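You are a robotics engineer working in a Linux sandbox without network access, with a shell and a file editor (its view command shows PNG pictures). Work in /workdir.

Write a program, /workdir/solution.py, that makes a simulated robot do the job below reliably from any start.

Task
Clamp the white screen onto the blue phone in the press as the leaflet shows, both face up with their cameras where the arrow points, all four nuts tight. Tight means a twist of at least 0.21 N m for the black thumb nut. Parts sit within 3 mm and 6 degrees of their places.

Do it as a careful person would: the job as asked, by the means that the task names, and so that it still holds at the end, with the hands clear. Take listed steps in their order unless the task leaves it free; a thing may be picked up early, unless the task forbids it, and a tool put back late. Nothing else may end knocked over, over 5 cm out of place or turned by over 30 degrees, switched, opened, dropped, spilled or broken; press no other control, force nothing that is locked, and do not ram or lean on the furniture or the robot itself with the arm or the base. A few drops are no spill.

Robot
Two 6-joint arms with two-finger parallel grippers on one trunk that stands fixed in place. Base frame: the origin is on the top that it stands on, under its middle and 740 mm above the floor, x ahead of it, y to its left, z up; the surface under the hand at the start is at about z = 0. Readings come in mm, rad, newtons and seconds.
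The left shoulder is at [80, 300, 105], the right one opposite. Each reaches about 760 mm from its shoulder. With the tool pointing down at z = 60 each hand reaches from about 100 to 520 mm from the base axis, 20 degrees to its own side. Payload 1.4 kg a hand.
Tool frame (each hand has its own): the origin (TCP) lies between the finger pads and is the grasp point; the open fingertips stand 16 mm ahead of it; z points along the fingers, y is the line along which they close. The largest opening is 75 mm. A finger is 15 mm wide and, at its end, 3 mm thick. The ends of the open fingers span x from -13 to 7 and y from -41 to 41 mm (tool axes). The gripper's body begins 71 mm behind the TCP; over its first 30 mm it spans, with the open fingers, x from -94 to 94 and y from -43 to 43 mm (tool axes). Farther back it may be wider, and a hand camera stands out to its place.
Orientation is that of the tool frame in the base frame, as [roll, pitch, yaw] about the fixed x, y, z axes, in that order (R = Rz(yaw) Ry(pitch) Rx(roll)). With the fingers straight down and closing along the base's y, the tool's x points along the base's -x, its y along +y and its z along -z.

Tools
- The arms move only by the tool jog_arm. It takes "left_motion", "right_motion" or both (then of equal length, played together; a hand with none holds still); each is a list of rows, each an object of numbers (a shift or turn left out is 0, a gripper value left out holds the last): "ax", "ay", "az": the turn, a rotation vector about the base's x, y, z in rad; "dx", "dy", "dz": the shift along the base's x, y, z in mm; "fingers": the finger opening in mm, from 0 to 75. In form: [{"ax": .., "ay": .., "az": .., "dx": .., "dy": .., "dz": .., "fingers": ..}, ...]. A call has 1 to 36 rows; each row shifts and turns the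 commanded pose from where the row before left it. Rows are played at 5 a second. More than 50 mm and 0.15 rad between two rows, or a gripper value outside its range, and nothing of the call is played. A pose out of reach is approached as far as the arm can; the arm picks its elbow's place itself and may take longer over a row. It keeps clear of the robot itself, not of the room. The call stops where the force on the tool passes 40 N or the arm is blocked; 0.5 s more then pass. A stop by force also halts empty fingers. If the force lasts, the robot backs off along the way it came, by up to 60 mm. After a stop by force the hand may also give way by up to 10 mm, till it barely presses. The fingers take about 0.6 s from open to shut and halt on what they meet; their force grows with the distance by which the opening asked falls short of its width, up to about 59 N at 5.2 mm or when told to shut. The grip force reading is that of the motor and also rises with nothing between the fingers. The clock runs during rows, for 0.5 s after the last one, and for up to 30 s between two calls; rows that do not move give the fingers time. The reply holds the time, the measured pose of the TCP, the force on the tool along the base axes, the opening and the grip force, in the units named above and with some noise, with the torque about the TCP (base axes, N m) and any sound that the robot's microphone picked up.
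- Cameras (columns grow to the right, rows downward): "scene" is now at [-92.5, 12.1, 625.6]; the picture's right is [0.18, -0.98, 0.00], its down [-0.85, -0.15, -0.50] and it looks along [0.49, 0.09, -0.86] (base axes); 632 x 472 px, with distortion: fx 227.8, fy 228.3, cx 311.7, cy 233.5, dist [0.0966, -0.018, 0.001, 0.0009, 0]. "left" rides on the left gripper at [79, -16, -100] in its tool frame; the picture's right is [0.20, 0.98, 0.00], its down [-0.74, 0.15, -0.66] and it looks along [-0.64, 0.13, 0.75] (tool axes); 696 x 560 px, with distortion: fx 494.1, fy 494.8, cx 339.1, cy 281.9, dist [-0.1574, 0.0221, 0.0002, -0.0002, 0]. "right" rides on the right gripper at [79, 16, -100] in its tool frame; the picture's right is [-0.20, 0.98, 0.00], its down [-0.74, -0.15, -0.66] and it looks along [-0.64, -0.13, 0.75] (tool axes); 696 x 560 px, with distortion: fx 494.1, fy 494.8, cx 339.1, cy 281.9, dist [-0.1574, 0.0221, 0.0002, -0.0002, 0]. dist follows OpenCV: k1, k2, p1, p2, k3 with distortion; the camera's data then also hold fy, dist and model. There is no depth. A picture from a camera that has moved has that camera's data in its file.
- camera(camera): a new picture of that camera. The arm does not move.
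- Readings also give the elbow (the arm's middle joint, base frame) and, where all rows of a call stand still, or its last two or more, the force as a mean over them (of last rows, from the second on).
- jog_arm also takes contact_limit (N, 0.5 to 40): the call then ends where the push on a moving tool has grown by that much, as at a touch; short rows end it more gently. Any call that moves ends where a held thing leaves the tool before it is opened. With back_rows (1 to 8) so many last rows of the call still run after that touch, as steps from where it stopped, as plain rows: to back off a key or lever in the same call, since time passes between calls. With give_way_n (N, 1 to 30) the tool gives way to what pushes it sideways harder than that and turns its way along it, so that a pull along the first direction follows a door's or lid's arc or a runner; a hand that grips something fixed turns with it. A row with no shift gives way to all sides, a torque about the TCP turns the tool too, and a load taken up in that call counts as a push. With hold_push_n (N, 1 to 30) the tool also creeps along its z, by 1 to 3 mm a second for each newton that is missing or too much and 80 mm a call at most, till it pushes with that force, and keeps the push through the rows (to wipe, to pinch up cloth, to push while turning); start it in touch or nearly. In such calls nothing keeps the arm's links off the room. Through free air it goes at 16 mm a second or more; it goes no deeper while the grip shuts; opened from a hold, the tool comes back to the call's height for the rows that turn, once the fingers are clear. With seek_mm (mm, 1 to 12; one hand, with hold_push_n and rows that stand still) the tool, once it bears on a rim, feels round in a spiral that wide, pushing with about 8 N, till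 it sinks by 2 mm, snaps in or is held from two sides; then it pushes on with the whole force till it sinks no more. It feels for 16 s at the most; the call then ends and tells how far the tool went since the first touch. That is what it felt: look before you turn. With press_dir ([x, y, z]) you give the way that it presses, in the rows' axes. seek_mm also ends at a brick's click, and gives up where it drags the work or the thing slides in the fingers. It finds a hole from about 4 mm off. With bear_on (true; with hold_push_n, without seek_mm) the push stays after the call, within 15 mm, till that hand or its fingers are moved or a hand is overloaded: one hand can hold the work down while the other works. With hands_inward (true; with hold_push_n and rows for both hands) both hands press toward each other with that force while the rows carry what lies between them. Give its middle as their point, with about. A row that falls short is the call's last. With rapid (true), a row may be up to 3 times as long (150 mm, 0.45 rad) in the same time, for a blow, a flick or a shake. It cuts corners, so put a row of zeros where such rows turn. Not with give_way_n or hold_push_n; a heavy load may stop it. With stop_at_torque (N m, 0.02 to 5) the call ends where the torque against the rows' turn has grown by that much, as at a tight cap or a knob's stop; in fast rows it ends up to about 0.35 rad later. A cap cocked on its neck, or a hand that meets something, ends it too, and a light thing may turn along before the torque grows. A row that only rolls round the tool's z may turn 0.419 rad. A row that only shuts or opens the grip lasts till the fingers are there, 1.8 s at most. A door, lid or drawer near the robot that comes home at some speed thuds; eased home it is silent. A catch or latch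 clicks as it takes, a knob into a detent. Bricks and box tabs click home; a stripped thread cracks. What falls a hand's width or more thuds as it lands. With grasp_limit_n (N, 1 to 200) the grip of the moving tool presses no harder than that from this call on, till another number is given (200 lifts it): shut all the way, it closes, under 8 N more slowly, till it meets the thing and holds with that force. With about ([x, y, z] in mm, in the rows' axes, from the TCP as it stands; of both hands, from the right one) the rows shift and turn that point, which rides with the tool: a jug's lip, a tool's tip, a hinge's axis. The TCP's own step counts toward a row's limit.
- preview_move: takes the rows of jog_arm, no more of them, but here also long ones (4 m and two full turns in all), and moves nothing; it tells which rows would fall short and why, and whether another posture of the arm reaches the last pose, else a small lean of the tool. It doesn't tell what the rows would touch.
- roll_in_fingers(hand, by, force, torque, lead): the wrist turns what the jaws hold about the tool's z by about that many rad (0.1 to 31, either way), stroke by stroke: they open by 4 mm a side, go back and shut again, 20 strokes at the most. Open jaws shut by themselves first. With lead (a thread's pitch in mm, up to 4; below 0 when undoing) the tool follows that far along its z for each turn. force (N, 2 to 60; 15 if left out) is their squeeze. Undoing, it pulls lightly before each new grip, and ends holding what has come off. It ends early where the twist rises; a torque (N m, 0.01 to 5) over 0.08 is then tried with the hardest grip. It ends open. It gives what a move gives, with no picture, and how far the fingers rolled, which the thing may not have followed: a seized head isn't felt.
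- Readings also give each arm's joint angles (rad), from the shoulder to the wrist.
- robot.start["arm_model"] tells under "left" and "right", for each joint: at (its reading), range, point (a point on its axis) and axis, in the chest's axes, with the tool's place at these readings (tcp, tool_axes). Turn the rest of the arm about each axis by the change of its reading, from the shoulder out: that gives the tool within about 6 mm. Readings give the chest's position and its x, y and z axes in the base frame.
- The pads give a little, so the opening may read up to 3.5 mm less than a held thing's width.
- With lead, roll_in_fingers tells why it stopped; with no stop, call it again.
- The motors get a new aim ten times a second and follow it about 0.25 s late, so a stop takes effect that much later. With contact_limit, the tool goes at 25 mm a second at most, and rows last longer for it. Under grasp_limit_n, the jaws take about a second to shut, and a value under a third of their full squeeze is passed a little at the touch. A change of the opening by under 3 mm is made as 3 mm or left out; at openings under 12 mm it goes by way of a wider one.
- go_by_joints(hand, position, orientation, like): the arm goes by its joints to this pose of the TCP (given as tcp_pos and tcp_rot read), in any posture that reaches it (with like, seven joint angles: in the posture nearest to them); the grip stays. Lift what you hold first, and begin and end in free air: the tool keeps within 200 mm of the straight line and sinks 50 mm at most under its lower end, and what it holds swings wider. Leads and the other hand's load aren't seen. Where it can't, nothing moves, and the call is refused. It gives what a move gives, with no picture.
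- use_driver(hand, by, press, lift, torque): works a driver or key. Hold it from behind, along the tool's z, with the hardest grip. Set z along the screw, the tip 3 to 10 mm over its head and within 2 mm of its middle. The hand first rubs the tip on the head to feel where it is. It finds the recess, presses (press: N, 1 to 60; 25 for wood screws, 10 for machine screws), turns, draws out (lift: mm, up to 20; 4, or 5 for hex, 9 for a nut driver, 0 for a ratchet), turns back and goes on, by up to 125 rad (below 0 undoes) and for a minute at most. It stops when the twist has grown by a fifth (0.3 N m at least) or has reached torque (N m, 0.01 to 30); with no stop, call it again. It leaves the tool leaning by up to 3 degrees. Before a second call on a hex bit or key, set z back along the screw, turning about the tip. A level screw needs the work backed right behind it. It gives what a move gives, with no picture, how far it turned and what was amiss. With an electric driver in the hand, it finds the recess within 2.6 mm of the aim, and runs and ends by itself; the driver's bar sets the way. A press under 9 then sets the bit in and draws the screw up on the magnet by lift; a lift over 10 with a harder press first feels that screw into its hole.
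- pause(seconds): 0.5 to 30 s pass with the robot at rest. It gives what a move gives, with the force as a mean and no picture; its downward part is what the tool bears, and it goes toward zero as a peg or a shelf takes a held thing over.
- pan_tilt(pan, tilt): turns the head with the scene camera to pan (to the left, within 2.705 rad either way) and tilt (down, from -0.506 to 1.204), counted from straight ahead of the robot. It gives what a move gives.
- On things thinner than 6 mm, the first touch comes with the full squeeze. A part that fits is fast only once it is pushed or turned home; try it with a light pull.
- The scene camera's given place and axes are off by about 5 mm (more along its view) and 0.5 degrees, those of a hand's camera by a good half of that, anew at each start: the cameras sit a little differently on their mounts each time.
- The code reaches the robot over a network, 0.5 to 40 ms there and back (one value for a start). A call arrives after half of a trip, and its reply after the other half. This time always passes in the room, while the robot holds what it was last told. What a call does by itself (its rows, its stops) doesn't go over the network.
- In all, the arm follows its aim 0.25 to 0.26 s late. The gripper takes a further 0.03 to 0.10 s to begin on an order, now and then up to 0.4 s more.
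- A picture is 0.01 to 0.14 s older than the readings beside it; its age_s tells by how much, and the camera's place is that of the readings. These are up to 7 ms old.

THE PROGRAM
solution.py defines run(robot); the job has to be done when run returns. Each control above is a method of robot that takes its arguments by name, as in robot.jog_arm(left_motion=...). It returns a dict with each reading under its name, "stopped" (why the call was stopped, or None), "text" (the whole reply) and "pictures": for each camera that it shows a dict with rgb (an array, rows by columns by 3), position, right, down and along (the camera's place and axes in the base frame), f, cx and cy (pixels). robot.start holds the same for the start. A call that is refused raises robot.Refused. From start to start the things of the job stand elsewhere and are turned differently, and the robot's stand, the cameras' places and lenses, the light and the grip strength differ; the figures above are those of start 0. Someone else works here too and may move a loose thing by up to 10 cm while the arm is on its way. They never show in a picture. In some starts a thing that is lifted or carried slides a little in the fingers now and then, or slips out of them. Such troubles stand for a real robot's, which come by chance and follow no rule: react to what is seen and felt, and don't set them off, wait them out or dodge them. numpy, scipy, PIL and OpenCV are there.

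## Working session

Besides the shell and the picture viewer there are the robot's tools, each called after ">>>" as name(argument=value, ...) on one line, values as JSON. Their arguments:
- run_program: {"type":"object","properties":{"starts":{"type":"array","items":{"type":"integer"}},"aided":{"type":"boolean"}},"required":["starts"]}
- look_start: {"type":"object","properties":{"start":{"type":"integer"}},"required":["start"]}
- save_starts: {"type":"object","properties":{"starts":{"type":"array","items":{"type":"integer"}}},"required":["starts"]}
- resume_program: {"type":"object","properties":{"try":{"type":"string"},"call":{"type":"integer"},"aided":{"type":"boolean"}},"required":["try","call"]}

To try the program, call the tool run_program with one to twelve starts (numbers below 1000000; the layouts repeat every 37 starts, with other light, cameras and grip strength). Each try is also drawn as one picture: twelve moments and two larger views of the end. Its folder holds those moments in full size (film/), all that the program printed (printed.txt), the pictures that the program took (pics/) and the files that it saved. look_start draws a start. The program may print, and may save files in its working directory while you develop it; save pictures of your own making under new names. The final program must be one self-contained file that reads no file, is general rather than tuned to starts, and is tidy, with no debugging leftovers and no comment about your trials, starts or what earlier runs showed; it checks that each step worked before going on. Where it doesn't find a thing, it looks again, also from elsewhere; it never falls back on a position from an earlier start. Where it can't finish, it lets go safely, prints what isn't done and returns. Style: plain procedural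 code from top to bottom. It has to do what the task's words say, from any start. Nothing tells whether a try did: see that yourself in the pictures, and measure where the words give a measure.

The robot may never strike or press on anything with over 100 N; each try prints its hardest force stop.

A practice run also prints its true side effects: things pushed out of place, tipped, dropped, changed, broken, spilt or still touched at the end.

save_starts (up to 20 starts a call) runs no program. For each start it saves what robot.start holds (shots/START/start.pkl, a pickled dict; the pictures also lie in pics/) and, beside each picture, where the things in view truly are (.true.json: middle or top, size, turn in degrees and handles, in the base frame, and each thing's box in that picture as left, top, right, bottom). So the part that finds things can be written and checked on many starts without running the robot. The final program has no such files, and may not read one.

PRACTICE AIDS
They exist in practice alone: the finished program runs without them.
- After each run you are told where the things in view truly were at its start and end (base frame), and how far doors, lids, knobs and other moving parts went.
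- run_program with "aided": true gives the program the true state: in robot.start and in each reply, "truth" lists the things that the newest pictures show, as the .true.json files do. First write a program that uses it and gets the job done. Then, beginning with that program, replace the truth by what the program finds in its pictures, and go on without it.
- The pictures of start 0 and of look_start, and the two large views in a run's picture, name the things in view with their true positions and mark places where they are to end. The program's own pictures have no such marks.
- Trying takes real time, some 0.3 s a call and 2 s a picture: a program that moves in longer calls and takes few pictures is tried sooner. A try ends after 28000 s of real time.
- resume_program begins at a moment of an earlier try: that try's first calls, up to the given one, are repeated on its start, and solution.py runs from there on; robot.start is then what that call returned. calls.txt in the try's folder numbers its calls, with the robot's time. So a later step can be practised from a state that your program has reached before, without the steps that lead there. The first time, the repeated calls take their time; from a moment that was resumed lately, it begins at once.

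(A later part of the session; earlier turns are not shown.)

```bash
cd /workdir && cat src/40_calib* src/45_room* src/50_motion*
```

```text
# ---------------------------------------------------------------- where the hands truly are
# A Kalman filter learns, from pictures of the press, each arm's joint offsets (6) and the error of its foot (6),
# and the press's place (x, y, yaw). The state of the whole job is kept in S.

S = {}
ERRORS = {"left": slice(0, 12), "right": slice(12, 24)}
ARM_SAG = np.radians([0, 0.45, -0.3, 0, 0, 0, 0, 0, 0, 0, -0.95, 0])
ARM_DOUBT = np.r_[np.radians([0.4, 0.5, 0.4, 3, 1.6, 2.2]), 1.3, 1.8, 1.3, np.radians([0.2, 0.3, 0.15])]
ARM_SURPRISE = np.r_[np.radians([0.3, 0.45, 0.45, 0.8, 0.6, 0.6]), np.zeros(6)]
PLAY = np.r_[0.5, 0.5, 0.5, np.radians([0.14, 0.14, 0.14])]


def begin_filter(press):
    """In the arms' rest pose the fingertips are read truly, which ties each foot's shift to the other errors."""
    state, tied = np.r_[ARM_SAG, ARM_SAG, press[:2, 3], yaw_of(press)], np.eye(27)
    for hand in HANDS:
        home, foot = S["home"][hand], ERRORS[hand].start + np.arange(6, 9)
        tips = np.array([corrected(hand, home, state + d)[:3, 3] for d in np.vstack([np.zeros(27), 1e-4 * np.eye(27)])])
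        tied[foot] += tied[foot] - (tips[1:] - tips[0]).T / 1e-4
        state[foot] += home[:3, 3] - tips[0]
    S["state"] = state
    S["doubt"] = tied @ np.diag(np.r_[ARM_DOUBT, ARM_DOUBT, 8, 8, np.radians(1.2)] ** 2) @ tied.T


def press_pose(state=None):
    x, y, yaw = (S["state"] if state is None else state)[24:]
    return flat(x, y, 0, yaw)


def foot_error(hand, state):
    foot = pose(S["arm"][hand]["shoulder"][0] * (1, 1, 0))
    return foot @ stepped(state[ERRORS[hand]][6:]) @ inv(foot)


def with_offsets(arm, T, offsets):
    return tool_at(arm, joints_for(arm, T) + offsets)


def corrected(hand, reading, state=None):
    state = S["state"] if state is None else state
    return foot_error(hand, state) @ with_offsets(S["arm"][hand], reading, state[ERRORS[hand]][:6])


def as_read(hand, T):
    return with_offsets(S["arm"][hand], inv(foot_error(hand, S["state"])) @ T, -S["state"][ERRORS[hand]][:6])


def joints_of(hand, T):
    return joints_for(S["arm"][hand], inv(foot_error(hand, S["state"])) @ T)


def tool_for(hand, q):
    return foot_error(hand, S["state"]) @ tool_at(S["arm"][hand], q)


def leeway(hand, q):
    """How far these joint angles are from the limits, and the elbow from being stretched."""
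    low, high = S["arm"][hand]["limits"].T + S["state"][ERRORS[hand]][:6]
    return np.minimum(q - np.maximum(low, [-2.4, -0.7, 0.38, -9, 0.5, -9]), np.minimum(high, [2.4, 9, 2.8, 9, 2.65, 9]) - q).min(-1)


def carried(T):
    """Takes a small step in one frame to the same step in a frame in which that one has the pose T."""
    R = T[:3, :3]
    return np.block([[R, np.cross(T[:3, 3], R.T).T], [np.zeros((3, 3)), R]])


def seen_doubt(view, T, press=False):
    """How a thing at T would seem to shift with the filter's state, and the covariance that the joints' play adds."""
    hand, columns = view["hand"], []
    tool = corrected(hand, view["reading"])
    for k in range(27):
        state = S["state"] + 1e-4 * (np.arange(27) == k)
        thing = press_pose(state) @ inv(press_pose()) @ T if press else T
        moved = corrected(hand, view["reading"], state) if k // 12 == HANDS.index(hand) else tool
        columns.append(step_of(inv(T) @ tool @ inv(moved) @ thing) / 1e-4)
    G = carried(inv(T) @ tool)
    return np.array(columns).T, G @ np.diag(PLAY ** 2) @ G.T


def models_of(parts):
    return [(KINDS[part["kind"]]["model"], part["T"]) for part in parts]


def fit_press(view, doubt, shift):
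    """Fits the press. The plate and the springs on it help, but they have some play on the posts, which then decide."""
    P = press_pose()
    helps = [part["placed"] and part["kind"] in ("plate", "spring") for part in S["parts"]]
    helpers = [(model, inv(P) @ T) for model, T in models_of(compress(S["parts"], helps))]
    others = models_of(part for part, helping in zip(S["parts"], helps) if not helping)
    guesses = [P @ flat(0, 0, 0, a) for a in (np.radians([0, -2.5, 2.5, -5, 5]) if shift > 20 else [0])]
    reaches = (14, 9, 6, 4, 3, 2, 2) if shift > 20 else (5, 4, 3, 2, 2)
    found = best_fit(view, joined([(PRESS, np.eye(4))] + helpers), guesses, inv(doubt), shift, reaches, others, mean=P)
    if helpers and found["match"] > 0:
        play = inv(spread(0.5, 0.5, 0.5, 0.2, 0.2, 0.2))
        prior = inv(inv(found["info"] + inv(doubt)) + play)
        bare = fit(view, PRESS, found["T"], prior, (4, 3, 2), others + [(model, found["T"] @ T) for model, T in helpers])
        found.update(T=bare["T"], info=bare["info"] + prior)
    return found


def learn_from_press(view):
    """Finds the press in a hand's picture and improves the filter; gives the fit, in the view's new frame.

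    In a new posture the arm may be farther off than the filter allows for; then only a clear match counts.
    """
    P, surprise = press_pose(), np.zeros(27)
    surprise[ERRORS[view["hand"]]] = ARM_SURPRISE
    H, play = seen_doubt(view, P, True)
    scale = view["f"] / np.linalg.norm(view["cam"][:3, 3] - P[:3, 3])
    for before, least in ((S["doubt"], 0.55), (S["doubt"] + np.diag(surprise ** 2), 0.74)):
        doubt = H @ before @ H.T + play
        shift = int(np.clip(3 * np.sqrt(np.trace(doubt[:3, :3])) * scale, 8, 75))
        found = fit_press(view, doubt, shift)
        if found["match"] > least and found["length"] > (350 if shift > 20 else 130):
            noise = play + inv(found["info"] / 4 + spread(30, 30, 30, 10, 10, 10))
            miss, total = step_of(inv(P) @ found["T"]), H @ before @ H.T + noise
            if miss @ np.linalg.solve(total, miss) < 60:
                break
    else:
        return None
    gain = before @ H.T @ inv(total)
    S["state"] = S["state"] + gain @ miss
    S["doubt"] = before - gain @ H @ before + np.diag(np.r_[ARM_DOUBT, ARM_DOUBT, 0, 0, 0] / 100) ** 2
    S["leaflet"] = press_pose() @ inv(P) @ S["leaflet"]
    for part in S["parts"]:
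        part["T"] = press_pose() @ inv(P) @ part["T"]
    camera = corrected(view["hand"], view["reading"]) @ S["mount"][view["hand"]]
    found["T"], view["cam"] = camera @ inv(view["cam"]) @ found["T"], camera
    return found

# ---------------------------------------------------------------- keeping clear
# The arm is a cloud of balls (x, y, z, radius); an obstacle is a box with a margin.

WALLS = (610.0, 410.0)
PARKED = np.array([-0.1, -0.25, 1.9, 0.9, np.pi / 2, 0])
MAST = pose((0, 0, 105), turn([0, -0.37, 0]))
JOINT_REACH = np.array([450, 450, 350, 260, 190, 110])


def gripper_balls(hand, gap):
    s = 1 if hand == "left" else -1
    rows = [np.linspace((-44, 0, -100, 32), (-44, 0, -170, 33), 4), np.linspace((-10, 0, -116, 8), (70, -14 * s, -110, 9), 5),
            [(87, -18 * s, -109, 24), (-80, 0, -95, 20)]]
    rows += [np.linspace((x, -42, -76, 15), (x, 42, -76, 15), 4) for x in (-20, -45, -70)]
    for side in (1, -1):
        for z, back, thick, count in ((14, -8, 3.2, 3), (7, -14, 4.4, 3), (-2, -22, 6, 3), (-12, -31, 8, 3),
                                      (-25, -43, 13.5, 3), (-42, -58, 21, 3), (-60, -95, 28, 4)):
            r, y = thick * 0.62, side * (gap + thick) / 2
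            rows.append(np.linspace((6 - thick / 2, y, z, r), (back + thick / 2, y, z, r), count))
    return np.vstack(rows)


def arm_balls(hand, q, tool_balls):
    """For joint angles (n, 6): the balls of the whole arm, with those that ride on the tool last."""
    T, points = arm_at(S["arm"][hand], q)
    foot = foot_error(hand, S["state"])
    across = np.cross(UP, unit(points[:, 0] - S["arm"][hand]["shoulder"][0]))
    T, (shoulder, elbow, bend, wrist) = foot @ T, np.moveaxis(apply(foot, points), 1, 0)
    pivot = np.cross(unit(wrist - bend), across)
    fore = elbow + 60 * np.cross(unit(bend - elbow), across)
    parts = [(shoulder + (elbow - shoulder) * t, 48) for t in (0.3, 0.5, 0.75, 1)]
    parts += [(fore + (bend - fore) * t, 42) for t in (0, 0.25, 0.5, 0.75, 1)]
    parts += [(wrist + pivot * 72, 38), (wrist + pivot * 45, 38), ((wrist + bend) / 2 + pivot * 35, 34)]
    links = np.stack([np.c_[p, np.full(len(p), r)] for p, r in parts], 1)
    riding = tool_balls[:, :3] @ np.swapaxes(T[:, :3, :3], 1, 2) + T[:, None, :3, 3]
    return np.concatenate([links, np.dstack([riding, np.tile(tool_balls[:, 3], (len(T), 1))])], 1)


def box(T, low, high, margin=0.0):
    low, high = np.array(low, float), np.array(high, float)
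    return inv(T @ pose((low + high) / 2)), (high - low) / 2, margin


def part_boxes(part):
    kind, T = KINDS[part["kind"]], part["T"]
    if part["kind"] == "stop":
        return [box(T, (-7, -7, 0), (8, 8, 14)), box(T, (-21, -7, 0), (0, 3, 14)), box(T, (-7, -21, 0), (3, 0, 14))]
    if part["kind"] in ROUND:
        core = 0.4 * kind["high"][0]
        return [box(T, (-core, -core, 0), (core, core, kind["high"][2] - core), 1.2 * core)]
    knob = [box(T, (-14, -14, 0), (14, 14, 34))] if part["kind"] == "plate" else []
    return [box(T, kind["low"], kind["high"])] + knob


def fixed_boxes():
    """The walls, the next bench, the leaflet, the mast and the arms' feet."""
    P, base = press_pose(), np.eye(4)
    doubt = np.sqrt(np.diag(S["leaflet doubt"]))
    boxes = [box(P, (WALLS[0], -2000, -100), (2000, 2000, 1500), 14), box(P, (-2000, WALLS[1], -100), (2000, 2000, 1500), 14),
             box(P, (-2000, -2000, -100), (-WALLS[0] - 40, 2000, 150), 14),
             box(S["leaflet"] @ LEAFLET_FACE, (-210, 0, -170), (210, 298, 0), 2 + 1.5 * max(doubt[:2])),
             box(MAST, (-12, -12, 0), (12, 12, 700), 20), box(base, (-12, -12, 0), (12, 12, 75), 38),
             box(base, (-25, -25, 0), (25, 25, 22), 30)]
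    for hand in HANDS:
        foot = pose(S["arm"][hand]["shoulder"][0] * (1, 1, 0))
        boxes += [box(foot, (-36, -100, -20), (36, 100, 2)), box(foot, (-8, -8, 0), (8, 8, 115), 42)]
    return boxes


def guarded(hand):
    """The room round an arm's foot that the robot keeps its grippers out of."""
    foot = foot_error(hand, S["state"]) @ pose(S["arm"][hand]["shoulder"][0] * (1, 1, 0))
    return [box(foot, (-14, -89, 0), (14, 89, 33), 28), box(foot, (0, 0, 0), (0, 0, 115), 55)]


def obstacles(hand, leaving=(), passing=False):
    """All that a hand must keep clear of; in passing, the press counts as a block as high as its posts.

    A hand leaves its parking place only when the other one is parked.
    """
    P = press_pose()
    boxes = fixed_boxes() + [box(P, (-143, -12, 0), (143, 12, 9)), box(P, (-120, -60, 0), (120, 60, SLAB_TOP))]
    boxes += [box(P, (*(post - 1), 0), (*(post + 1), POST_TOP - 3), 3) for post in POSTS]
    boxes += [box(P, (*(pin - 2), 0), (*(pin + 2), PIN_TOP - 1), 1) for pin in PINS]
    boxes += [box(P @ T, (x - 2, -20, 0), (x + 2, 20, STAND[1][2])) for T in STANDS for x in (-38, 38)]
    if passing:
        boxes += [box(P, (-104, -41, 0), (104, 41, POST_TOP)), box(P, (-2000, -2000, -100), (2000, 2000, 20))]
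        boxes += guarded("left") + guarded("right")
    for part in S["parts"]:
        if part is not S["held"] and not any(part is other for other in leaving):
            boxes += part_boxes(part)
    other = other_hand(hand)
    q = PARKED if S["parked"][hand] else joints_now(other)
    balls = arm_balls(other, q[None], gripper_balls(other, 75))[0]
    return boxes + [box(pose(b[:3]), (0, 0, 0), (0, 0, 0), b[3] + 25) for b in balls[(balls[:, 3] > 14)]]


def clearance(hand, q, tool_balls, boxes, most=25.0):
    """For joint angles (n, 6): the least distance of the arm from the boxes and of its hand from its own upper arm."""
    balls = arm_balls(hand, q, tool_balls)
    upper, riding = balls[:, :3, None], balls[:, None, 12:]
    own = np.linalg.norm(upper[..., :3] - riding[..., :3], axis=-1) - upper[..., 3] - riding[..., 3]
    least = np.minimum(own.min((1, 2)), most)
    balls = balls[:, 2:]
    low, high = (balls[..., :3] - balls[..., 3:]).min(0), (balls[..., :3] + balls[..., 3:]).max(0)
    middle, extent = (low + high) / 2, (high - low) / 2
    for into, half, margin in boxes:
        near = (np.abs(apply(into, middle)) - extent @ np.abs(into[:3, :3].T) - half).max(1) < most + margin
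        if near.any():
            d = np.abs(apply(into, balls[:, near, :3])) - half
            distance = np.linalg.norm(np.maximum(d, 0), axis=-1) + np.minimum(d.max(-1), 0) - balls[:, near, 3]
            least = np.minimum(least, distance.min(1) - margin)
    return least


def load_balls():
    """The held part as balls in the tool's frame."""
    if S["held"] is None:
        return np.zeros((0, 4))
    kind = KINDS[S["held"]["kind"]]
    xs, ys = [np.linspace(a + 3, b - 3, 2 + int((b - a) / 35)) for a, b in zip(kind["low"][:2], kind["high"][:2])]
    points = apply(inv(S["grip"]), [(x, y, 4) for x in xs for y in ys])
    return np.c_[points, np.full(len(points), 4.0)]


def between(a, b):
    return np.linspace(a, b, 2 + int(np.abs((b - a) * JOINT_REACH).max() / 12))


def detours(start, goal, scatter):
    """Random postures: about the direct way, round each of its ends, and swung about the foot from its ends."""
    dice, wobble = S["dice"], np.array([0.4, 0.8, 0.8, 0.8, 0.3, 0.6]) * scatter
    along = np.clip(dice.uniform(-0.2, 1.2, (200, 1)) + dice.normal(0, scatter, (200, 6)), 0, 1)
    direct = start + (goal - start) * along + dice.normal((0, -0.8 * scatter, 0, 0, 0, 0), wobble, (200, 6))
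    direct[:, 1:] += (PARKED - direct)[:, 1:] * dice.uniform(0, scatter, (200, 1))
    near = np.array([start, goal])[dice.integers(2, size=400)] + dice.normal(0, wobble / 2, (400, 6))
    near[200:, 0] = start[0] + (goal - start)[0] * along[:, 0]
    return direct, near[:200], near[200:]


def route(hand, goal, gap):
    """Joint angles along a free way from where the arm is to the goal, or None."""
    start, balls = joints_now(hand), np.vstack([gripper_balls(hand, gap), load_balls()])
    boxes = obstacles(hand, passing=True)
    ends = clearance(hand, np.array([start, goal]), balls, boxes)

    def free(a, b):
        path = between(a, b)
        from_ends = np.linalg.norm((path - np.array([start, goal])[:, None]) * JOINT_REACH, axis=2)
        needed = np.minimum((ends[:, None] - 1 + from_ends / 15).min(0), 9)
        return (clearance(hand, path, balls, boxes) >= needed).all()

    corners, joined = np.array([start, goal]), {}
    for scatter in (0.15, 0.3, 0.3, 0.6, 0.6, 0.9, 0.4):
        length = np.linalg.norm((corners[:, None] - corners) * JOINT_REACH, axis=2) + 30
        for _ in range(100):
            for edge, is_free in joined.items():
                length[edge] = length[edge[::-1]] = length[edge] * is_free
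            before, way = dijkstra(length, indices=0, return_predecessors=True)[1], [1]
            while before[way[0]] >= 0:
                way.insert(0, before[way[0]])
            edges = [tuple(sorted(edge)) for edge in zip(way, way[1:])]
            if not edges:
                break
            if all(joined.get(edge) or joined.setdefault(edge, free(*corners[list(edge)])) for edge in edges):
                return np.vstack([between(corners[a], corners[b])[1:] for a, b in zip(way, way[1:])])
        for via in detours(start, goal, scatter):
            via = np.vstack([start, via[leeway(hand, via) > 0.04]])
            corners = np.vstack([corners, via[1:][clearance(hand, via, balls, boxes)[1:] > 12][:12]])
    return None

# ---------------------------------------------------------------- moving


def other_hand(hand):
    return HANDS[hand == "left"]


def reading_of(hand):
    reply = S["reply"]
    return pose(reply[hand + "_tcp_pos"], Rotation.from_euler("xyz", reply[hand + "_tcp_rot"]).as_matrix())


def tool_of(hand):
    return corrected(hand, reading_of(hand))


def joints_now(hand):
    return joints_of(hand, tool_of(hand))


def gap_of(hand):
    return S["reply"][hand + "_finger_gap"]


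def way_between(A, B):
    """The shift and the turn, about the base's axes, that take A to B."""
    return np.r_[B[:3, 3] - A[:3, 3], turn_of(B[:3, :3] @ A[:3, :3].T)]


def moved_by(T, way):
    return pose(T[:3, 3] + way[:3], turn(way[3:]) @ T[:3, :3])


def move(hand, poses, fingers=None, step=45.0, rest=1, wait=0, **options):
    """Takes the tool through the poses; gives why it stopped, or None. S["aim"] follows the commanded pose."""
    steps, aim, swing = [np.zeros(6)] * wait, S["aim"][hand], 0.42 if options.get("rapid") else 0.145
    for T in poses:
        way = way_between(aim, as_read(hand, T))
        count = int(max(np.linalg.norm(way[:3]) / step, np.linalg.norm(way[3:]) / swing)) + 1
        steps += [way / count] * count
        aim = moved_by(aim, way)
    steps += [np.zeros(6)] * rest
    grip = {} if fingers is None else {"fingers": float(fingers)}
    rows = [dict(zip(("dx", "dy", "dz", "ax", "ay", "az"), map(float, way)), **grip) for way in steps]
    for first in range(0, len(rows), 36):
        reply = S["reply"] = S["robot"].jog_arm(**{hand + "_motion": rows[first:first + 36]}, **options)
        if reply["stopped"] or "out of reach" in reply["text"]:
            S["aim"][hand] = reading_of(hand)
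            return reply["stopped"] or "out of reach"
    S["aim"][hand] = aim
    return None


def allow_for_lag(hand):
    """In free air, takes up what the tool lacks of its aim, so that the next move makes up for it."""
    way = way_between(S["aim"][hand], reading_of(hand))
    usual = np.r_[1.5, 1.5, 1.5, 0.008, 0.008, 0.008]
    S["aim"][hand] = moved_by(S["aim"][hand], way - 0.65 * np.clip(way, -usual, usual))


def settle(hand, T, within, tries=6, fingers=None):
    """Brings the tool to T in free air, again and again until it is that near; tells whether nothing stopped it."""
    for _ in range(tries):
        if move(hand, [T], fingers):
            return False
        allow_for_lag(hand)
        miss = way_between(tool_of(hand), T)
        if np.linalg.norm(miss * (1, 1, 0.5, 50, 50, 70)) < within:
            break
    return True


def set_fingers(hand, gap, squeeze=None, rest=3):
    limit = {} if squeeze is None else {"grasp_limit_n": squeeze}
    return move(hand, [], gap, rest=rest, **limit)


def travel(hand, T, fingers=None):
    """Takes the tool to T round all obstacles, with the other arm parked; tells whether it got there."""
    if not park(other_hand(hand)):
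        return False
    gap = max(fingers or 0, gap_of(hand))
    was_parked, S["parked"][hand] = S["parked"][hand], False
    path = route(hand, joints_of(hand, T), gap)
    if path is None and not was_parked and park(hand):
        return travel(hand, T, fingers)
    S["parked"][hand] = was_parked and path is None
    return path is not None and follow(hand, path, fingers)


def follow(hand, path, fingers=None):
    poses, kept = tool_for(hand, path), [tool_of(hand)]
    for T, after in zip(poses, poses[1:]):
        way = way_between(kept[-1], after)
        if np.linalg.norm(way[:3]) > 42 or np.linalg.norm(way[3:]) > 0.135:
            kept.append(T)
    stopped = move(hand, kept[1:] + [poses[-1]], fingers)
    allow_for_lag(hand)
    return not stopped


def park(hand):
    """Folds the arm up on its own side."""
    if not S["parked"][hand]:
        path = route(hand, PARKED, gap_of(hand))
        S["parked"][hand] = path is not None and follow(hand, path)
    return S["parked"][hand]
```

```bash
cd /workdir && cat src/55_see* src/58_survey*
```

```text
# ---------------------------------------------------------------- looking


def view_of(picture):
    axes = np.array([picture["right"], picture["down"], picture["along"]]).T
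    return dict(img=cv2.GaussianBlur(picture["rgb"].astype(np.float32), (0, 0), 0.7), f=picture["f"], fy=picture["fy"],
                cx=picture["cx"], cy=picture["cy"], dist=np.array(picture["dist"], float),
                cam=pose(picture["position"], Rotation.from_matrix(axes).as_matrix()),
                free=np.ones(picture["rgb"].shape[:2], np.uint8))


def snap(camera):
    return view_of(S["robot"].camera(camera=camera)["pictures"][camera])


def with_grey_table(view, camera):
    if camera not in S["table"]:
        S["table"][camera] = table_colour(view)
    view["img"] *= (150 / S["table"][camera]).astype(np.float32)
    return view


def paint_out(view, mask, points):
    """Clears the convex hull of these points in a mask."""
    X = apply(inv(view["cam"]), points)
    X = np.linspace(X[:, None], X[None], 7).reshape(-1, 3)
    X = X[X[:, 2] > 0.55 * np.linalg.norm(X[:, :2], axis=1)]
    if len(X) > 2:
        cv2.fillConvexPoly(mask, cv2.convexHull(np.round(project(view, X)).astype(np.int32)), 0)


def corners_of(T, low, high):
    return apply(T, [(x, y, z) for x in (low[0], high[0]) for y in (low[1], high[1]) for z in (low[2], high[2])])


def paint_out_balls(view, mask, balls):
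    for centre, radius in zip(apply(inv(view["cam"]), balls[:, :3]), balls[:, 3]):
        if centre[2] > radius:
            across = np.cross(centre, (0, 1, 0))
            ring = centre + circle(radius * 1.15 + 3, n=12) @ unit([across, np.cross(centre, across)])
            cv2.fillConvexPoly(mask, cv2.convexHull(np.round(project(view, ring)).astype(np.int32)), 0)


def free_of_robot(view):
    """The pixels of a hand's picture in which neither the arms nor the mast show."""
    mask = view["free"].copy()
    for hand in HANDS:
        balls = arm_balls(hand, joints_now(hand)[None], gripper_balls(hand, gap_of(hand)))[0]
        foot = S["arm"][hand]["shoulder"][0]
        column = [(*foot[:2], z, 46) for z in (30, 70, 110, 150)]
        paint_out_balls(view, mask, np.vstack([balls[:2] if hand == view["hand"] else balls, column]))
        paint_out(view, mask, corners_of(pose(foot * (1, 1, 0)), (-42, -106, 0), (42, 106, 12)))
    beam = [(*apply(MAST, (0, 0, z)), 21) for z in range(15, 350, 20)]
    paint_out_balls(view, mask, np.array([(0, 0, 20, 48), (0, 0, 50, 42), (0, 0, 85, 34)] + beam))
    return mask


def look(hand):
    view = snap(hand)
    view.update(hand=hand, reading=reading_of(hand), cam=tool_of(hand) @ S["mount"][hand])
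    view["free"] = free_of_gripper(view, S["mount"][hand], gap_of(hand))
    return with_grey_table(view, hand)


def measure_mount(hand):
    """Finds how the camera sits on the gripper from the outlines of the fingers."""
    nominal = nominal_mount(hand)
    G = carried(inv(pose(nominal[:3, 3])))
    info, T = G.T @ spread(2.5, 2.5, 3.5, 0.25, 0.25, 0.25) @ G, np.eye(4)
    for k, gap in enumerate((75, 50, 25)):
        set_fingers(hand, gap)
        view, model, mean = snap(hand), finger_model(gap_of(hand)), T
        view["cam"], view["free"][440:] = nominal, 0
        if k == 0:
            T = fit(view, model, slid_to_edges(view, model, T, 28)[1], info, (12, 8, 6, 4), mean=mean)["T"]
        found = fit(view, model, T, info, (3, 2, 2), mean=mean)
        T, info = found["T"], info + found["info"]
    S["mount"][hand] = inv(T) @ nominal
    free = free_of_gripper(view, S["mount"][hand], 75)
    S["lens"][hand] = dict(view, free=cv2.erode(free, np.ones((51, 51), np.uint8), borderValue=0))


def in_the_way(leaving=None):
    """The models and poses of all that may hide a part."""
    return [(PRESS, press_pose())] + models_of(part for part in S["parts"] if part is not leaving)


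def table_mask(view):
    """The pixels in which a loose part may show. One that has gone astray may lie on placed parts of other kinds."""
    mask = free_of_robot(view)
    paint_out(view, mask, corners_of(S["leaflet"] @ LEAFLET_FACE, (-216, -4, -1), (216, 310, 6)))
    for part in S["parts"]:
        kind = KINDS[part["kind"]]
        if part is S["held"] or (part["placed"] and S["astray"] in (None, part["kind"])):
            paint_out(view, mask, corners_of(part["T"], kind["low"] - 2, kind["high"] + 2))
        elif part["placed"] and part["kind"] == "plate" and S["astray"] == "nut":
            paint_out(view, mask, apply(part["T"], KNOB))
    return mask


def on_bench(X):
    x, y = np.abs(apply(inv(press_pose()), np.c_[np.atleast_2d(X)[:, :2], np.zeros(len(np.atleast_2d(X)))]).T[:2])
    return (x < WALLS[0] - 10) & (y < WALLS[1] - 10)


def footprint(view, kind, T):
    """The pixels that a part covers."""
    mask = np.ones_like(view["free"])
    model = KINDS[kind]["model"]
    if kind == "stop":
        for low, high in (((-7, -7, 0), (8, 8, 14)), ((-21, -6, 0), (0, 3, 13)), ((-6, -21, 0), (3, 0, 13))):
            paint_out(view, mask, corners_of(T, low, high))
    else:
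        cv2.fillConvexPoly(mask, cv2.convexHull(np.round(pixels_of(view, apply(T, model["X"]))).astype(np.int32)), 0)
    return 1 - mask


# Per kind: the height and the areas of its patch of colour, and the patch's place along the part's x.
PATCHES = {"plate": (5, 5000, 45000, 0), "pad": (8, 2500, 12000, 0), "screen": (11, 1500, 8500, -2),
           "phone": (14, 1200, 4000, -15), "nut": (7, 350, 4000, 0), "stop": (7, 300, 4000, 0), "spring": (7, 120, 1500, 0)}
KNOB = np.vstack([at_height(circle(r, n=12), z) for r, z in ((11, PLATE_TOP), (17, 13), (17, 34))])


def usual_guesses(view, kind, blob):
    """Poses that a part may have where this patch of colour is, and how far it may be off them."""
    x, y = blob["at"]
    if kind in ("phone", "screen"):
        height, _, _, offset = PATCHES[kind]
        rolls = [pose((0, 0, 0), turn([np.radians(a), 0, 0])) for a in (0, -12, 12, -21, 21)]
        return ([flat(x, y, height, blob["yaw"] + a) @ roll @ pose((-offset, 0, -KINDS[kind]["high"][2]))
                 for a in (0, np.pi) for roll in rolls], spread(20, 20, 10, 15, 6, 15))
    if kind == "stop":
        return ([flat(x, y, 0, a) @ flat(3.5, 3.5) for a in np.arange(24) * np.pi / 12], spread(15, 15, 2.5, 0.7, 0.7, 15))
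    if kind in ROUND:
        return [flat(x, y)], spread(15, 15, 2.5, 0.7, 0.7, 0.5)
    return [flat(x, y, 0, blob["yaw"] + np.radians(a)) for a in (0, -8, 8, -20, 20)], spread(40, 40, 4, 1.5, 1.5, 15)


def seen_at(view, kind, blob, z):
    """Where the middle of a patch of colour is, if it is at the height z."""
    eye = view["cam"][:3, 3]
    way = np.r_[blob["at"], PATCHES[kind][0]] - eye
    return eye + way * (z - eye[2]) / way[2]


def levels_under(view, kind, blob):
    """The heights of the things that a part may lie on if it shows in this patch."""
    P = press_pose()
    tops = [(P, (120, 60, SLAB_TOP))] + [(part["T"], KINDS[part["kind"]]["high"]) for part in S["parts"]
                                         if part["kind"] not in (*SMALL, kind)]
    tops += [] if kind in SMALL else [(P, (70, 37, 28))] + [(P, (30, 10, POST_TOP))] * (kind == "plate")
    levels = []
    for T, high in sorted(tops, key=lambda top: -top[0][2, 3] - top[1][2]):
        level = T[2, 3] + high[2]
        inside = (high - np.abs(apply(inv(T), seen_at(view, kind, blob, level + 6))))[:2].min()
        levels += [level] * bool(inside > -KINDS[kind]["high"][1] - 5)
        if inside > 12 and kind in SMALL:
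            return levels
    return levels + [0]


def fallen_guesses(view, kind, blob):
    """Poses in which a part may have come to rest after a fall, and how far it may be off them."""
    rests, yaws = [(0, 0), (0.3, 0), (-0.3, 0), (0, 0.2), (0, -0.2)], blob["yaw"] + np.array([0, np.pi])
    if kind in SMALL:
        rests, yaws = [(0, 0), (0, 0.5), (0, np.pi / 2)], np.arange(16) * np.pi / 8
        rests += [(0, -0.5), (0.5, 0), (-0.5, 0), (-np.pi / 2, 0), (1.11, -1.11)] * (kind == "stop")
    middle = (-3.5, -3.5, 7) if kind == "stop" else (PATCHES[kind][3], 0, KINDS[kind]["high"][2] / 2)
    ways = [(level, rest, blob.get("shows", middle)) for level in levels_under(view, kind, blob) for rest in rests]
    if kind == "plate":  # it may stand on a long edge against a post, and show no more than its upper edge
        ways += [(0, (roll, 0), (x, y, 2.5)) for roll in (0.6, 0.85, 1.1) for x in (-50, 0, 50) for y in (0, 46)]
    guesses = []
    for level, rest, shown in ways:
        T = pose(R=turn([*rest, 0])) @ pose(-np.array(shown))
        at = seen_at(view, kind, blob, level - lowest_of(dict(kind=kind, T=T)))
        guesses += [flat(*at, yaw) @ T for yaw in (yaws if any(rest) or kind not in ROUND else [0])]
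    return guesses, spread(8, 8, 8, 10, 10, 0.5 if kind in ROUND else 15)


def any_coloured(model):
    return dict(model, colour=0 * model["colour"])


def fit_blob(view, kind, blob, mask, guesser=usual_guesses):
    guesses, prior = guesser(view, kind, blob)
    scale = view["f"] / np.linalg.norm(np.r_[blob["at"], 0] - view["cam"][:3, 3])
    small, fallen = kind in SMALL, guesser is fallen_guesses
    model = any_coloured(KINDS[kind]["model"]) if "shows" in blob else KINDS[kind]["model"]
    shift = int(np.clip(scale * (max(blob["size"][0] / 2 - 12, 4) if small else 30), 6, 70))
    reaches = (6, 4, 3, 2, 2) if small else (14, 9, 6, 4, 3, 2, 2)
    keep = (3 if small else 5) + len(guesses) // 25
    found = dict(best_fit(view, model, guesses, prior, shift, reaches, [(PRESS, press_pose())], keep), kind=kind)
    if found["match"] < (0.76 if kind in ("stop", "nut", "phone") else 0.7):
        return None
    if on_press(found) and (not fallen or middle_of(found)[2] < SLAB_TOP - 2):
        return None
    i = visible_edges(view, model, found["T"], [] if small else [(PRESS, press_pose())])[0]
    whole = dict(view, free=np.ones((3000, 3000), np.uint8), cx=view["cx"] + 1000, cy=view["cy"] + 1000)
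    shown = len(i) / len(visible_edges(whole, model, found["T"])[0])
    covered = footprint(view, kind, found["T"])
    plain = kind not in ("phone", "screen") and (small or tilt_of(found["T"]) < 0.5)
    filled = mask[(covered > 0) & (view["free"] > 0)].mean() if plain else 1
    if shown < (0.8 if small else 0.45) or filled < (0.7 if small else 0.6):
        return None
    found["match"] -= 0.04 * fallen
    return dict(found, covered=covered, worth=found["match"] + 0.4 * (shown - 1) - view["f"] / scale / 1500)


def spot_group(view, group, masks, left):
    """The parts of these kinds, alike in colour, that show in the pixels that are left; it takes theirs away."""
    colour, spotted = KINDS[group[0]]["colour"], []
    height, least, most = PATCHES[group[0]][0], min(PATCHES[k][1] for k in group), max(PATCHES[k][2] for k in group)
    patches = cv2.morphologyEx(masks[colour] * left[colour], cv2.MORPH_OPEN, np.ones((3, 3), np.uint8))
    for blob in blobs(view, patches, height, 1500 if group == [S["astray"]] == ["plate"] else least, most):
        sight = np.r_[blob["at"], 0] - view["cam"][:3, 3]
        if not on_bench(blob["at"]) or np.linalg.norm(sight) > 600 or not mask_at(left[colour] | ~patches, blob["pixel"]):
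            continue
        kinds = [kind for kind in group if PATCHES[kind][1] < blob["area"] < PATCHES[kind][2]]
        fits = list(filter(None, (fit_blob(view, kind, blob, masks[colour]) for kind in kinds)))
        if S["astray"] in (kinds or group) and np.linalg.norm(sight) < 420 and all(f["match"] < 0.93 for f in fits):
            fits += filter(None, [fit_blob(view, S["astray"], blob, masks[colour], fallen_guesses)])
        best = max(fits, key=lambda f: f["match"], default=None)
        if best and left[colour][best["covered"] > 0].mean() > 0.4:
            spotted.append(best)
            left[colour][cv2.dilate(best["covered"], np.ones((7, 7), np.uint8)) > 0] = 0
            if best["kind"] == "plate":
                paint_out(view, left["dark"], apply(best["T"], KNOB))
    return spotted


def spot_on_glass(view):
    """A stop that has fallen on the phone or the screen is as dark as they are, but its hole shows."""
    light, square = view["img"].mean(2), np.ones((31, 31), np.uint8)
    around = cv2.morphologyEx(light, cv2.MORPH_CLOSE, square)
    glass = sum((footprint(view, part["kind"], part["T"]) for part in loose("phone") + loose("screen")), 0 * view["free"])
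    holes = (light < 0.55 * around) & (around < 100) & (cv2.dilate(glass, square, iterations=2) > 0) & (table_mask(view) > 0)
    fits = [fit_blob(view, "stop", dict(blob, shows=(0, 0, 14)), view["free"], fallen_guesses)
            for blob in blobs(view, holes.astype(np.uint8), PATCHES["stop"][0], 15, 90) if blob["size"][0] < 14]
    return sorted(filter(None, fits), key=lambda f: f["match"])[-1:]


def spot_parts(view):
    """The loose parts that a hand's picture shows. Small ones that hide each other show in a second round."""
    masks, allowed = {colour: coloured(view, colour) for colour in ("dark", "red", "yellow", "green")}, table_mask(view)
    left, spotted = {colour: allowed.copy() for colour in masks}, []
    for group in (["plate"], ["phone", "screen"], ["pad"], ["nut", "stop"], ["spring"]):
        if any(count_placed(kind) < KINDS[kind]["count"] for kind in group):
            found = spot_group(view, group, masks, left)
            spotted += found + (spot_group(view, group, masks, left) if found and group[0] in SMALL else [])
    return spotted + (spot_on_glass(view) if S["astray"] == "stop" else [])

# ---------------------------------------------------------------- searching the bench


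def vantage_points(hand):
    """Joint angles from which the hand's camera looks down on the bench."""
    foot = S["arm"][hand]["shoulder"][0] * (1, 1, 0)
    poses = [pose(foot + (r * np.cos(a), r * np.sin(a), z), aimed(a + b, lean, a + b))
             for a in np.arange(-1.8, 1.81, 0.2) for r in (170, 230, 290, 350, 410) for z in (135, 190)
             for b in (-1.4, -0.7, 0, 0.7, 1.4) for lean in (-0.4, -0.1, 0.2)]
    q = joints_of(hand, np.array(poses))
    q = q[leeway(hand, q) > 0.12]
    return q[clearance(hand, q, gripper_balls(hand, 75), fixed_boxes() + guarded(hand)) > 22]


def sight(hand, cameras, X):
    """How well the hand's camera sees the points from each of these poses (0 to 1)."""
    way = X - cameras[:, None, :3, 3]
    local, distance = way @ cameras[:, :3, :3], np.linalg.norm(way, axis=-1)
    inside = mask_at(S["lens"][hand]["free"], project(S["lens"][hand], local)) & (local[..., 2] > 0.6 * distance)
    return inside * np.clip((600 - distance) / 250, 0, 1) * np.clip((-way[..., 2] / distance - 0.35) / 0.35, 0, 1)


def outlooks(hand, X):
    """The hand's vantage points, and how well each shows the points."""
    q = S["vantage"][hand]
    cameras = np.array_split(tool_for(hand, q) @ S["mount"][hand], 20)
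    return q, np.vstack([sight(hand, some, X).astype(np.float32) for some in cameras])


def go_to_best(hand, q, worth):
    """Takes the hand to the vantage point that is worth most and can be reached; gives its index, or None."""
    for k in np.argsort(-worth)[:40]:
        if worth[k] > 0 and clearance(hand, q[k:k + 1], gripper_balls(hand, 75), obstacles(hand, passing=True))[0] > 12:
            if travel(hand, tool_for(hand, q[k]), 75):
                return k
    return None


def see_leaflet(view):
    """Improves the leaflet's pose with what a hand's picture shows of it."""
    T, doubt = S["leaflet"], S["leaflet doubt"]
    shift = int(np.clip(2.5 * np.sqrt(np.trace(doubt[:3, :3])), 6, 40))
    found = best_fit(view, LEAFLET, [T], inv(doubt), shift, (9, 6, 4, 3, 2, 2), mean=T)
    if found["match"] > 0.5 and found["length"] > 200:
        noise = inv(found["info"] / 20 + spread(99, 99, 99, 30, 30, 30)) + inv(spread(2, 2, 2, 0.4, 0.4, 0.4))
        gain = doubt @ inv(doubt + noise)
        T = T @ stepped(gain @ step_of(inv(T) @ found["T"]))
        S["leaflet"], S["leaflet doubt"] = flat(*T[:2, 3], 0, yaw_of(T)), doubt - gain @ doubt


def calibrate(hand):
    """Looks at the press from several sides, to learn the arm's errors."""
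    q, seen = outlooks(hand, apply(press_pose(), at_height(np.vstack([POSTS, PINS / 2, [(0, 0)]]), SLAB_TOP)))
    worth, good = seen.mean(1), 0
    for _ in range(8):
        k = go_to_best(hand, q, worth)
        if k is None:
            break
        good += learn_from_press(look(hand)) is not None
        if good == 3:
            return True
        worth = worth * (1 - 0.9 * np.exp(-((q - q[k]) ** 2).sum(1) / 1.5))
    return good > 1


def count_placed(kind):
    return sum(part["kind"] == kind and part["placed"] for part in S["parts"])


def forget(part, near):
    """Strikes a part off the list; it is to be sought near a point, in any pose, and may have moved others there."""
    S["parts"] = [other for other in S["parts"] if other is not part]
    S.update(astray=part["kind"], last_seen=near * (1, 1, 0))
    for other in S["parts"]:
        other["worth"] *= np.linalg.norm((middle_of(other) - near)[:2]) > 150


def loose(kind):
    return [part for part in S["parts"] if part["kind"] == kind and not part["placed"]]


def lacking(kinds):
    return [kind for kind in kinds if sum(part["kind"] == kind for part in S["parts"]) < KINDS[kind]["count"]]


def is_gone(view, part):
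    """Whether a picture plainly shows the bare bench where the part was."""
    kind = KINDS[part["kind"]]
    X = apply(part["T"], at_height(np.vstack([circle(r, n=8) for r in (5.5, 7)]), kind["high"][2]))
    X = np.vstack([X, apply(part["T"], [(x, 0, kind["high"][2]) for x in np.linspace(kind["low"][0], 0, 8)[2:-2]])])
    uv, eye = pixels_of(view, X), view["cam"][:3, 3]
    if not mask_at(free_of_robot(view), uv).all() or not 0 < apply(inv(view["cam"]), X)[0, 2] < 450:
        return False
    if any(hidden_by(model["bodies"], apply(inv(T), X), apply(inv(T), eye)).any() for model, T in in_the_way(part)):
        return False
    return not mask_at(cv2.dilate(coloured(view, kind["colour"]), np.ones((15, 15), np.uint8)), uv).any()


def note_parts(view):
    """Brings the list of loose parts up to date with a picture."""
    spotted = spot_parts(view)
    S["parts"] = [part for part in S["parts"] if part["placed"] or part is S["held"] or not is_gone(view, part)]
    for found in spotted:
        new = dict(kind=found["kind"], T=found["T"], placed=False, failed=[], worth=found["worth"])
        single = KINDS[found["kind"]]["count"] == 1
        same = [part for part in S["parts"] if (single and part["kind"] == new["kind"])
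                or (not part["placed"] and np.linalg.norm(middle_of(part) - middle_of(new)) < 18)]
        if not same:
            S["parts"].append(new)
        elif not same[0]["placed"] and same[0] is not S["held"] and new["worth"] > same[0]["worth"]:
            same[0].update(new)


def middle_of(part):
    kind = KINDS[part["kind"]]
    return apply(part["T"], (kind["low"] + kind["high"]) / 2)


def search(kinds, around=None, views=30):
    """Looks over the bench, first around a point, until all parts of these kinds are known."""
    X = at_height(np.stack(np.meshgrid(np.arange(-60, 800, 30), np.arange(-900, 901, 30)), -1).reshape(-1, 2), 5)
    X = X[on_bench(X) & (np.abs(apply(inv(S["leaflet"]), X)[:, :2] - (0, 100)) > (200, 190)).any(1)]
    centre, radius = (press_pose()[:3, 3], 350) if around is None else (around, 110)
    weight = 1 / (1 + (np.linalg.norm(X - centre, axis=1) / radius) ** 4)
    options = {hand: outlooks(hand, X) for hand in HANDS}
    for _ in range(views):
        if not lacking(kinds):
            break
        worth = {hand: options[hand][1] @ weight * (0.6 if S["parked"][hand] else 1) for hand in HANDS}
        worth = {hand: w * S["dice"].uniform(0.85, 1, len(w)) for hand, w in worth.items()}
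        hand = max(HANDS, key=lambda h: worth[h].max())
        q, seen = options[hand]
        k = go_to_best(hand, q, worth[hand])
        if k is None:
            seen[np.argsort(-worth[hand])[:40]] = 0
            continue
        view = look(hand)
        learn_from_press(view)
        see_leaflet(view)
        note_parts(view)
        hidden = hidden_by(PRESS["bodies"], apply(inv(press_pose()), X), apply(inv(press_pose()), view["cam"][:3, 3]))
        weight = weight * (1 - np.where(hidden, 0.4, 0.9) * seen[k])
        seen[((q - q[k]) ** 2).sum(1) < 0.2] = 0
    return not lacking(kinds)


def find_fixtures():
    """Finds the press and the leaflet with the head's camera, turning the head if it must."""
    view = view_of(S["reply"]["pictures"]["scene"])
    for pan, tilt in ((0, 1.0), (0.4, 0.9), (-0.4, 0.9), (0, 0.75), (None, None)):
        press = find_press(with_grey_table(view, "scene"))
        if press["match"] > 0.4:
            leaflet = find_leaflet(view, press["T"])
            if leaflet["match"] > 0.3:
                begin_filter(press["T"])
                S["leaflet"] = flat(*leaflet["T"][:2, 3], 0, yaw_of(leaflet["T"]))
                S["leaflet doubt"] = inv(spread(10, 7, 2, 0.5, 0.5, 2))
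                return True
        if pan is not None:
            S["reply"] = S["robot"].pan_tilt(pan=pan, tilt=tilt)
            view = snap("scene")
    return False


def get_ready():
    """Finds the press, measures the hands and finds the parts; tells whether the work can begin."""
    S.update(arm={hand: arm_of(S["reply"], hand) for hand in HANDS}, parts=[], held=None, parked=dict.fromkeys(HANDS, False),
             astray=None, last_seen=None, slack=0, mount={}, table={}, lens={}, vantage={}, dice=np.random.default_rng(0))
    S["home"] = {hand: reading_of(hand) for hand in HANDS}
    S["aim"] = dict(S["home"])
    if not find_fixtures():
        return False
    for hand in HANDS:
        measure_mount(hand)
        S["vantage"][hand] = vantage_points(hand)
    for hand in HANDS:
        park(hand)
    if not all(calibrate(hand) for hand in HANDS):
        return False
    search(KINDS)
    return True
```

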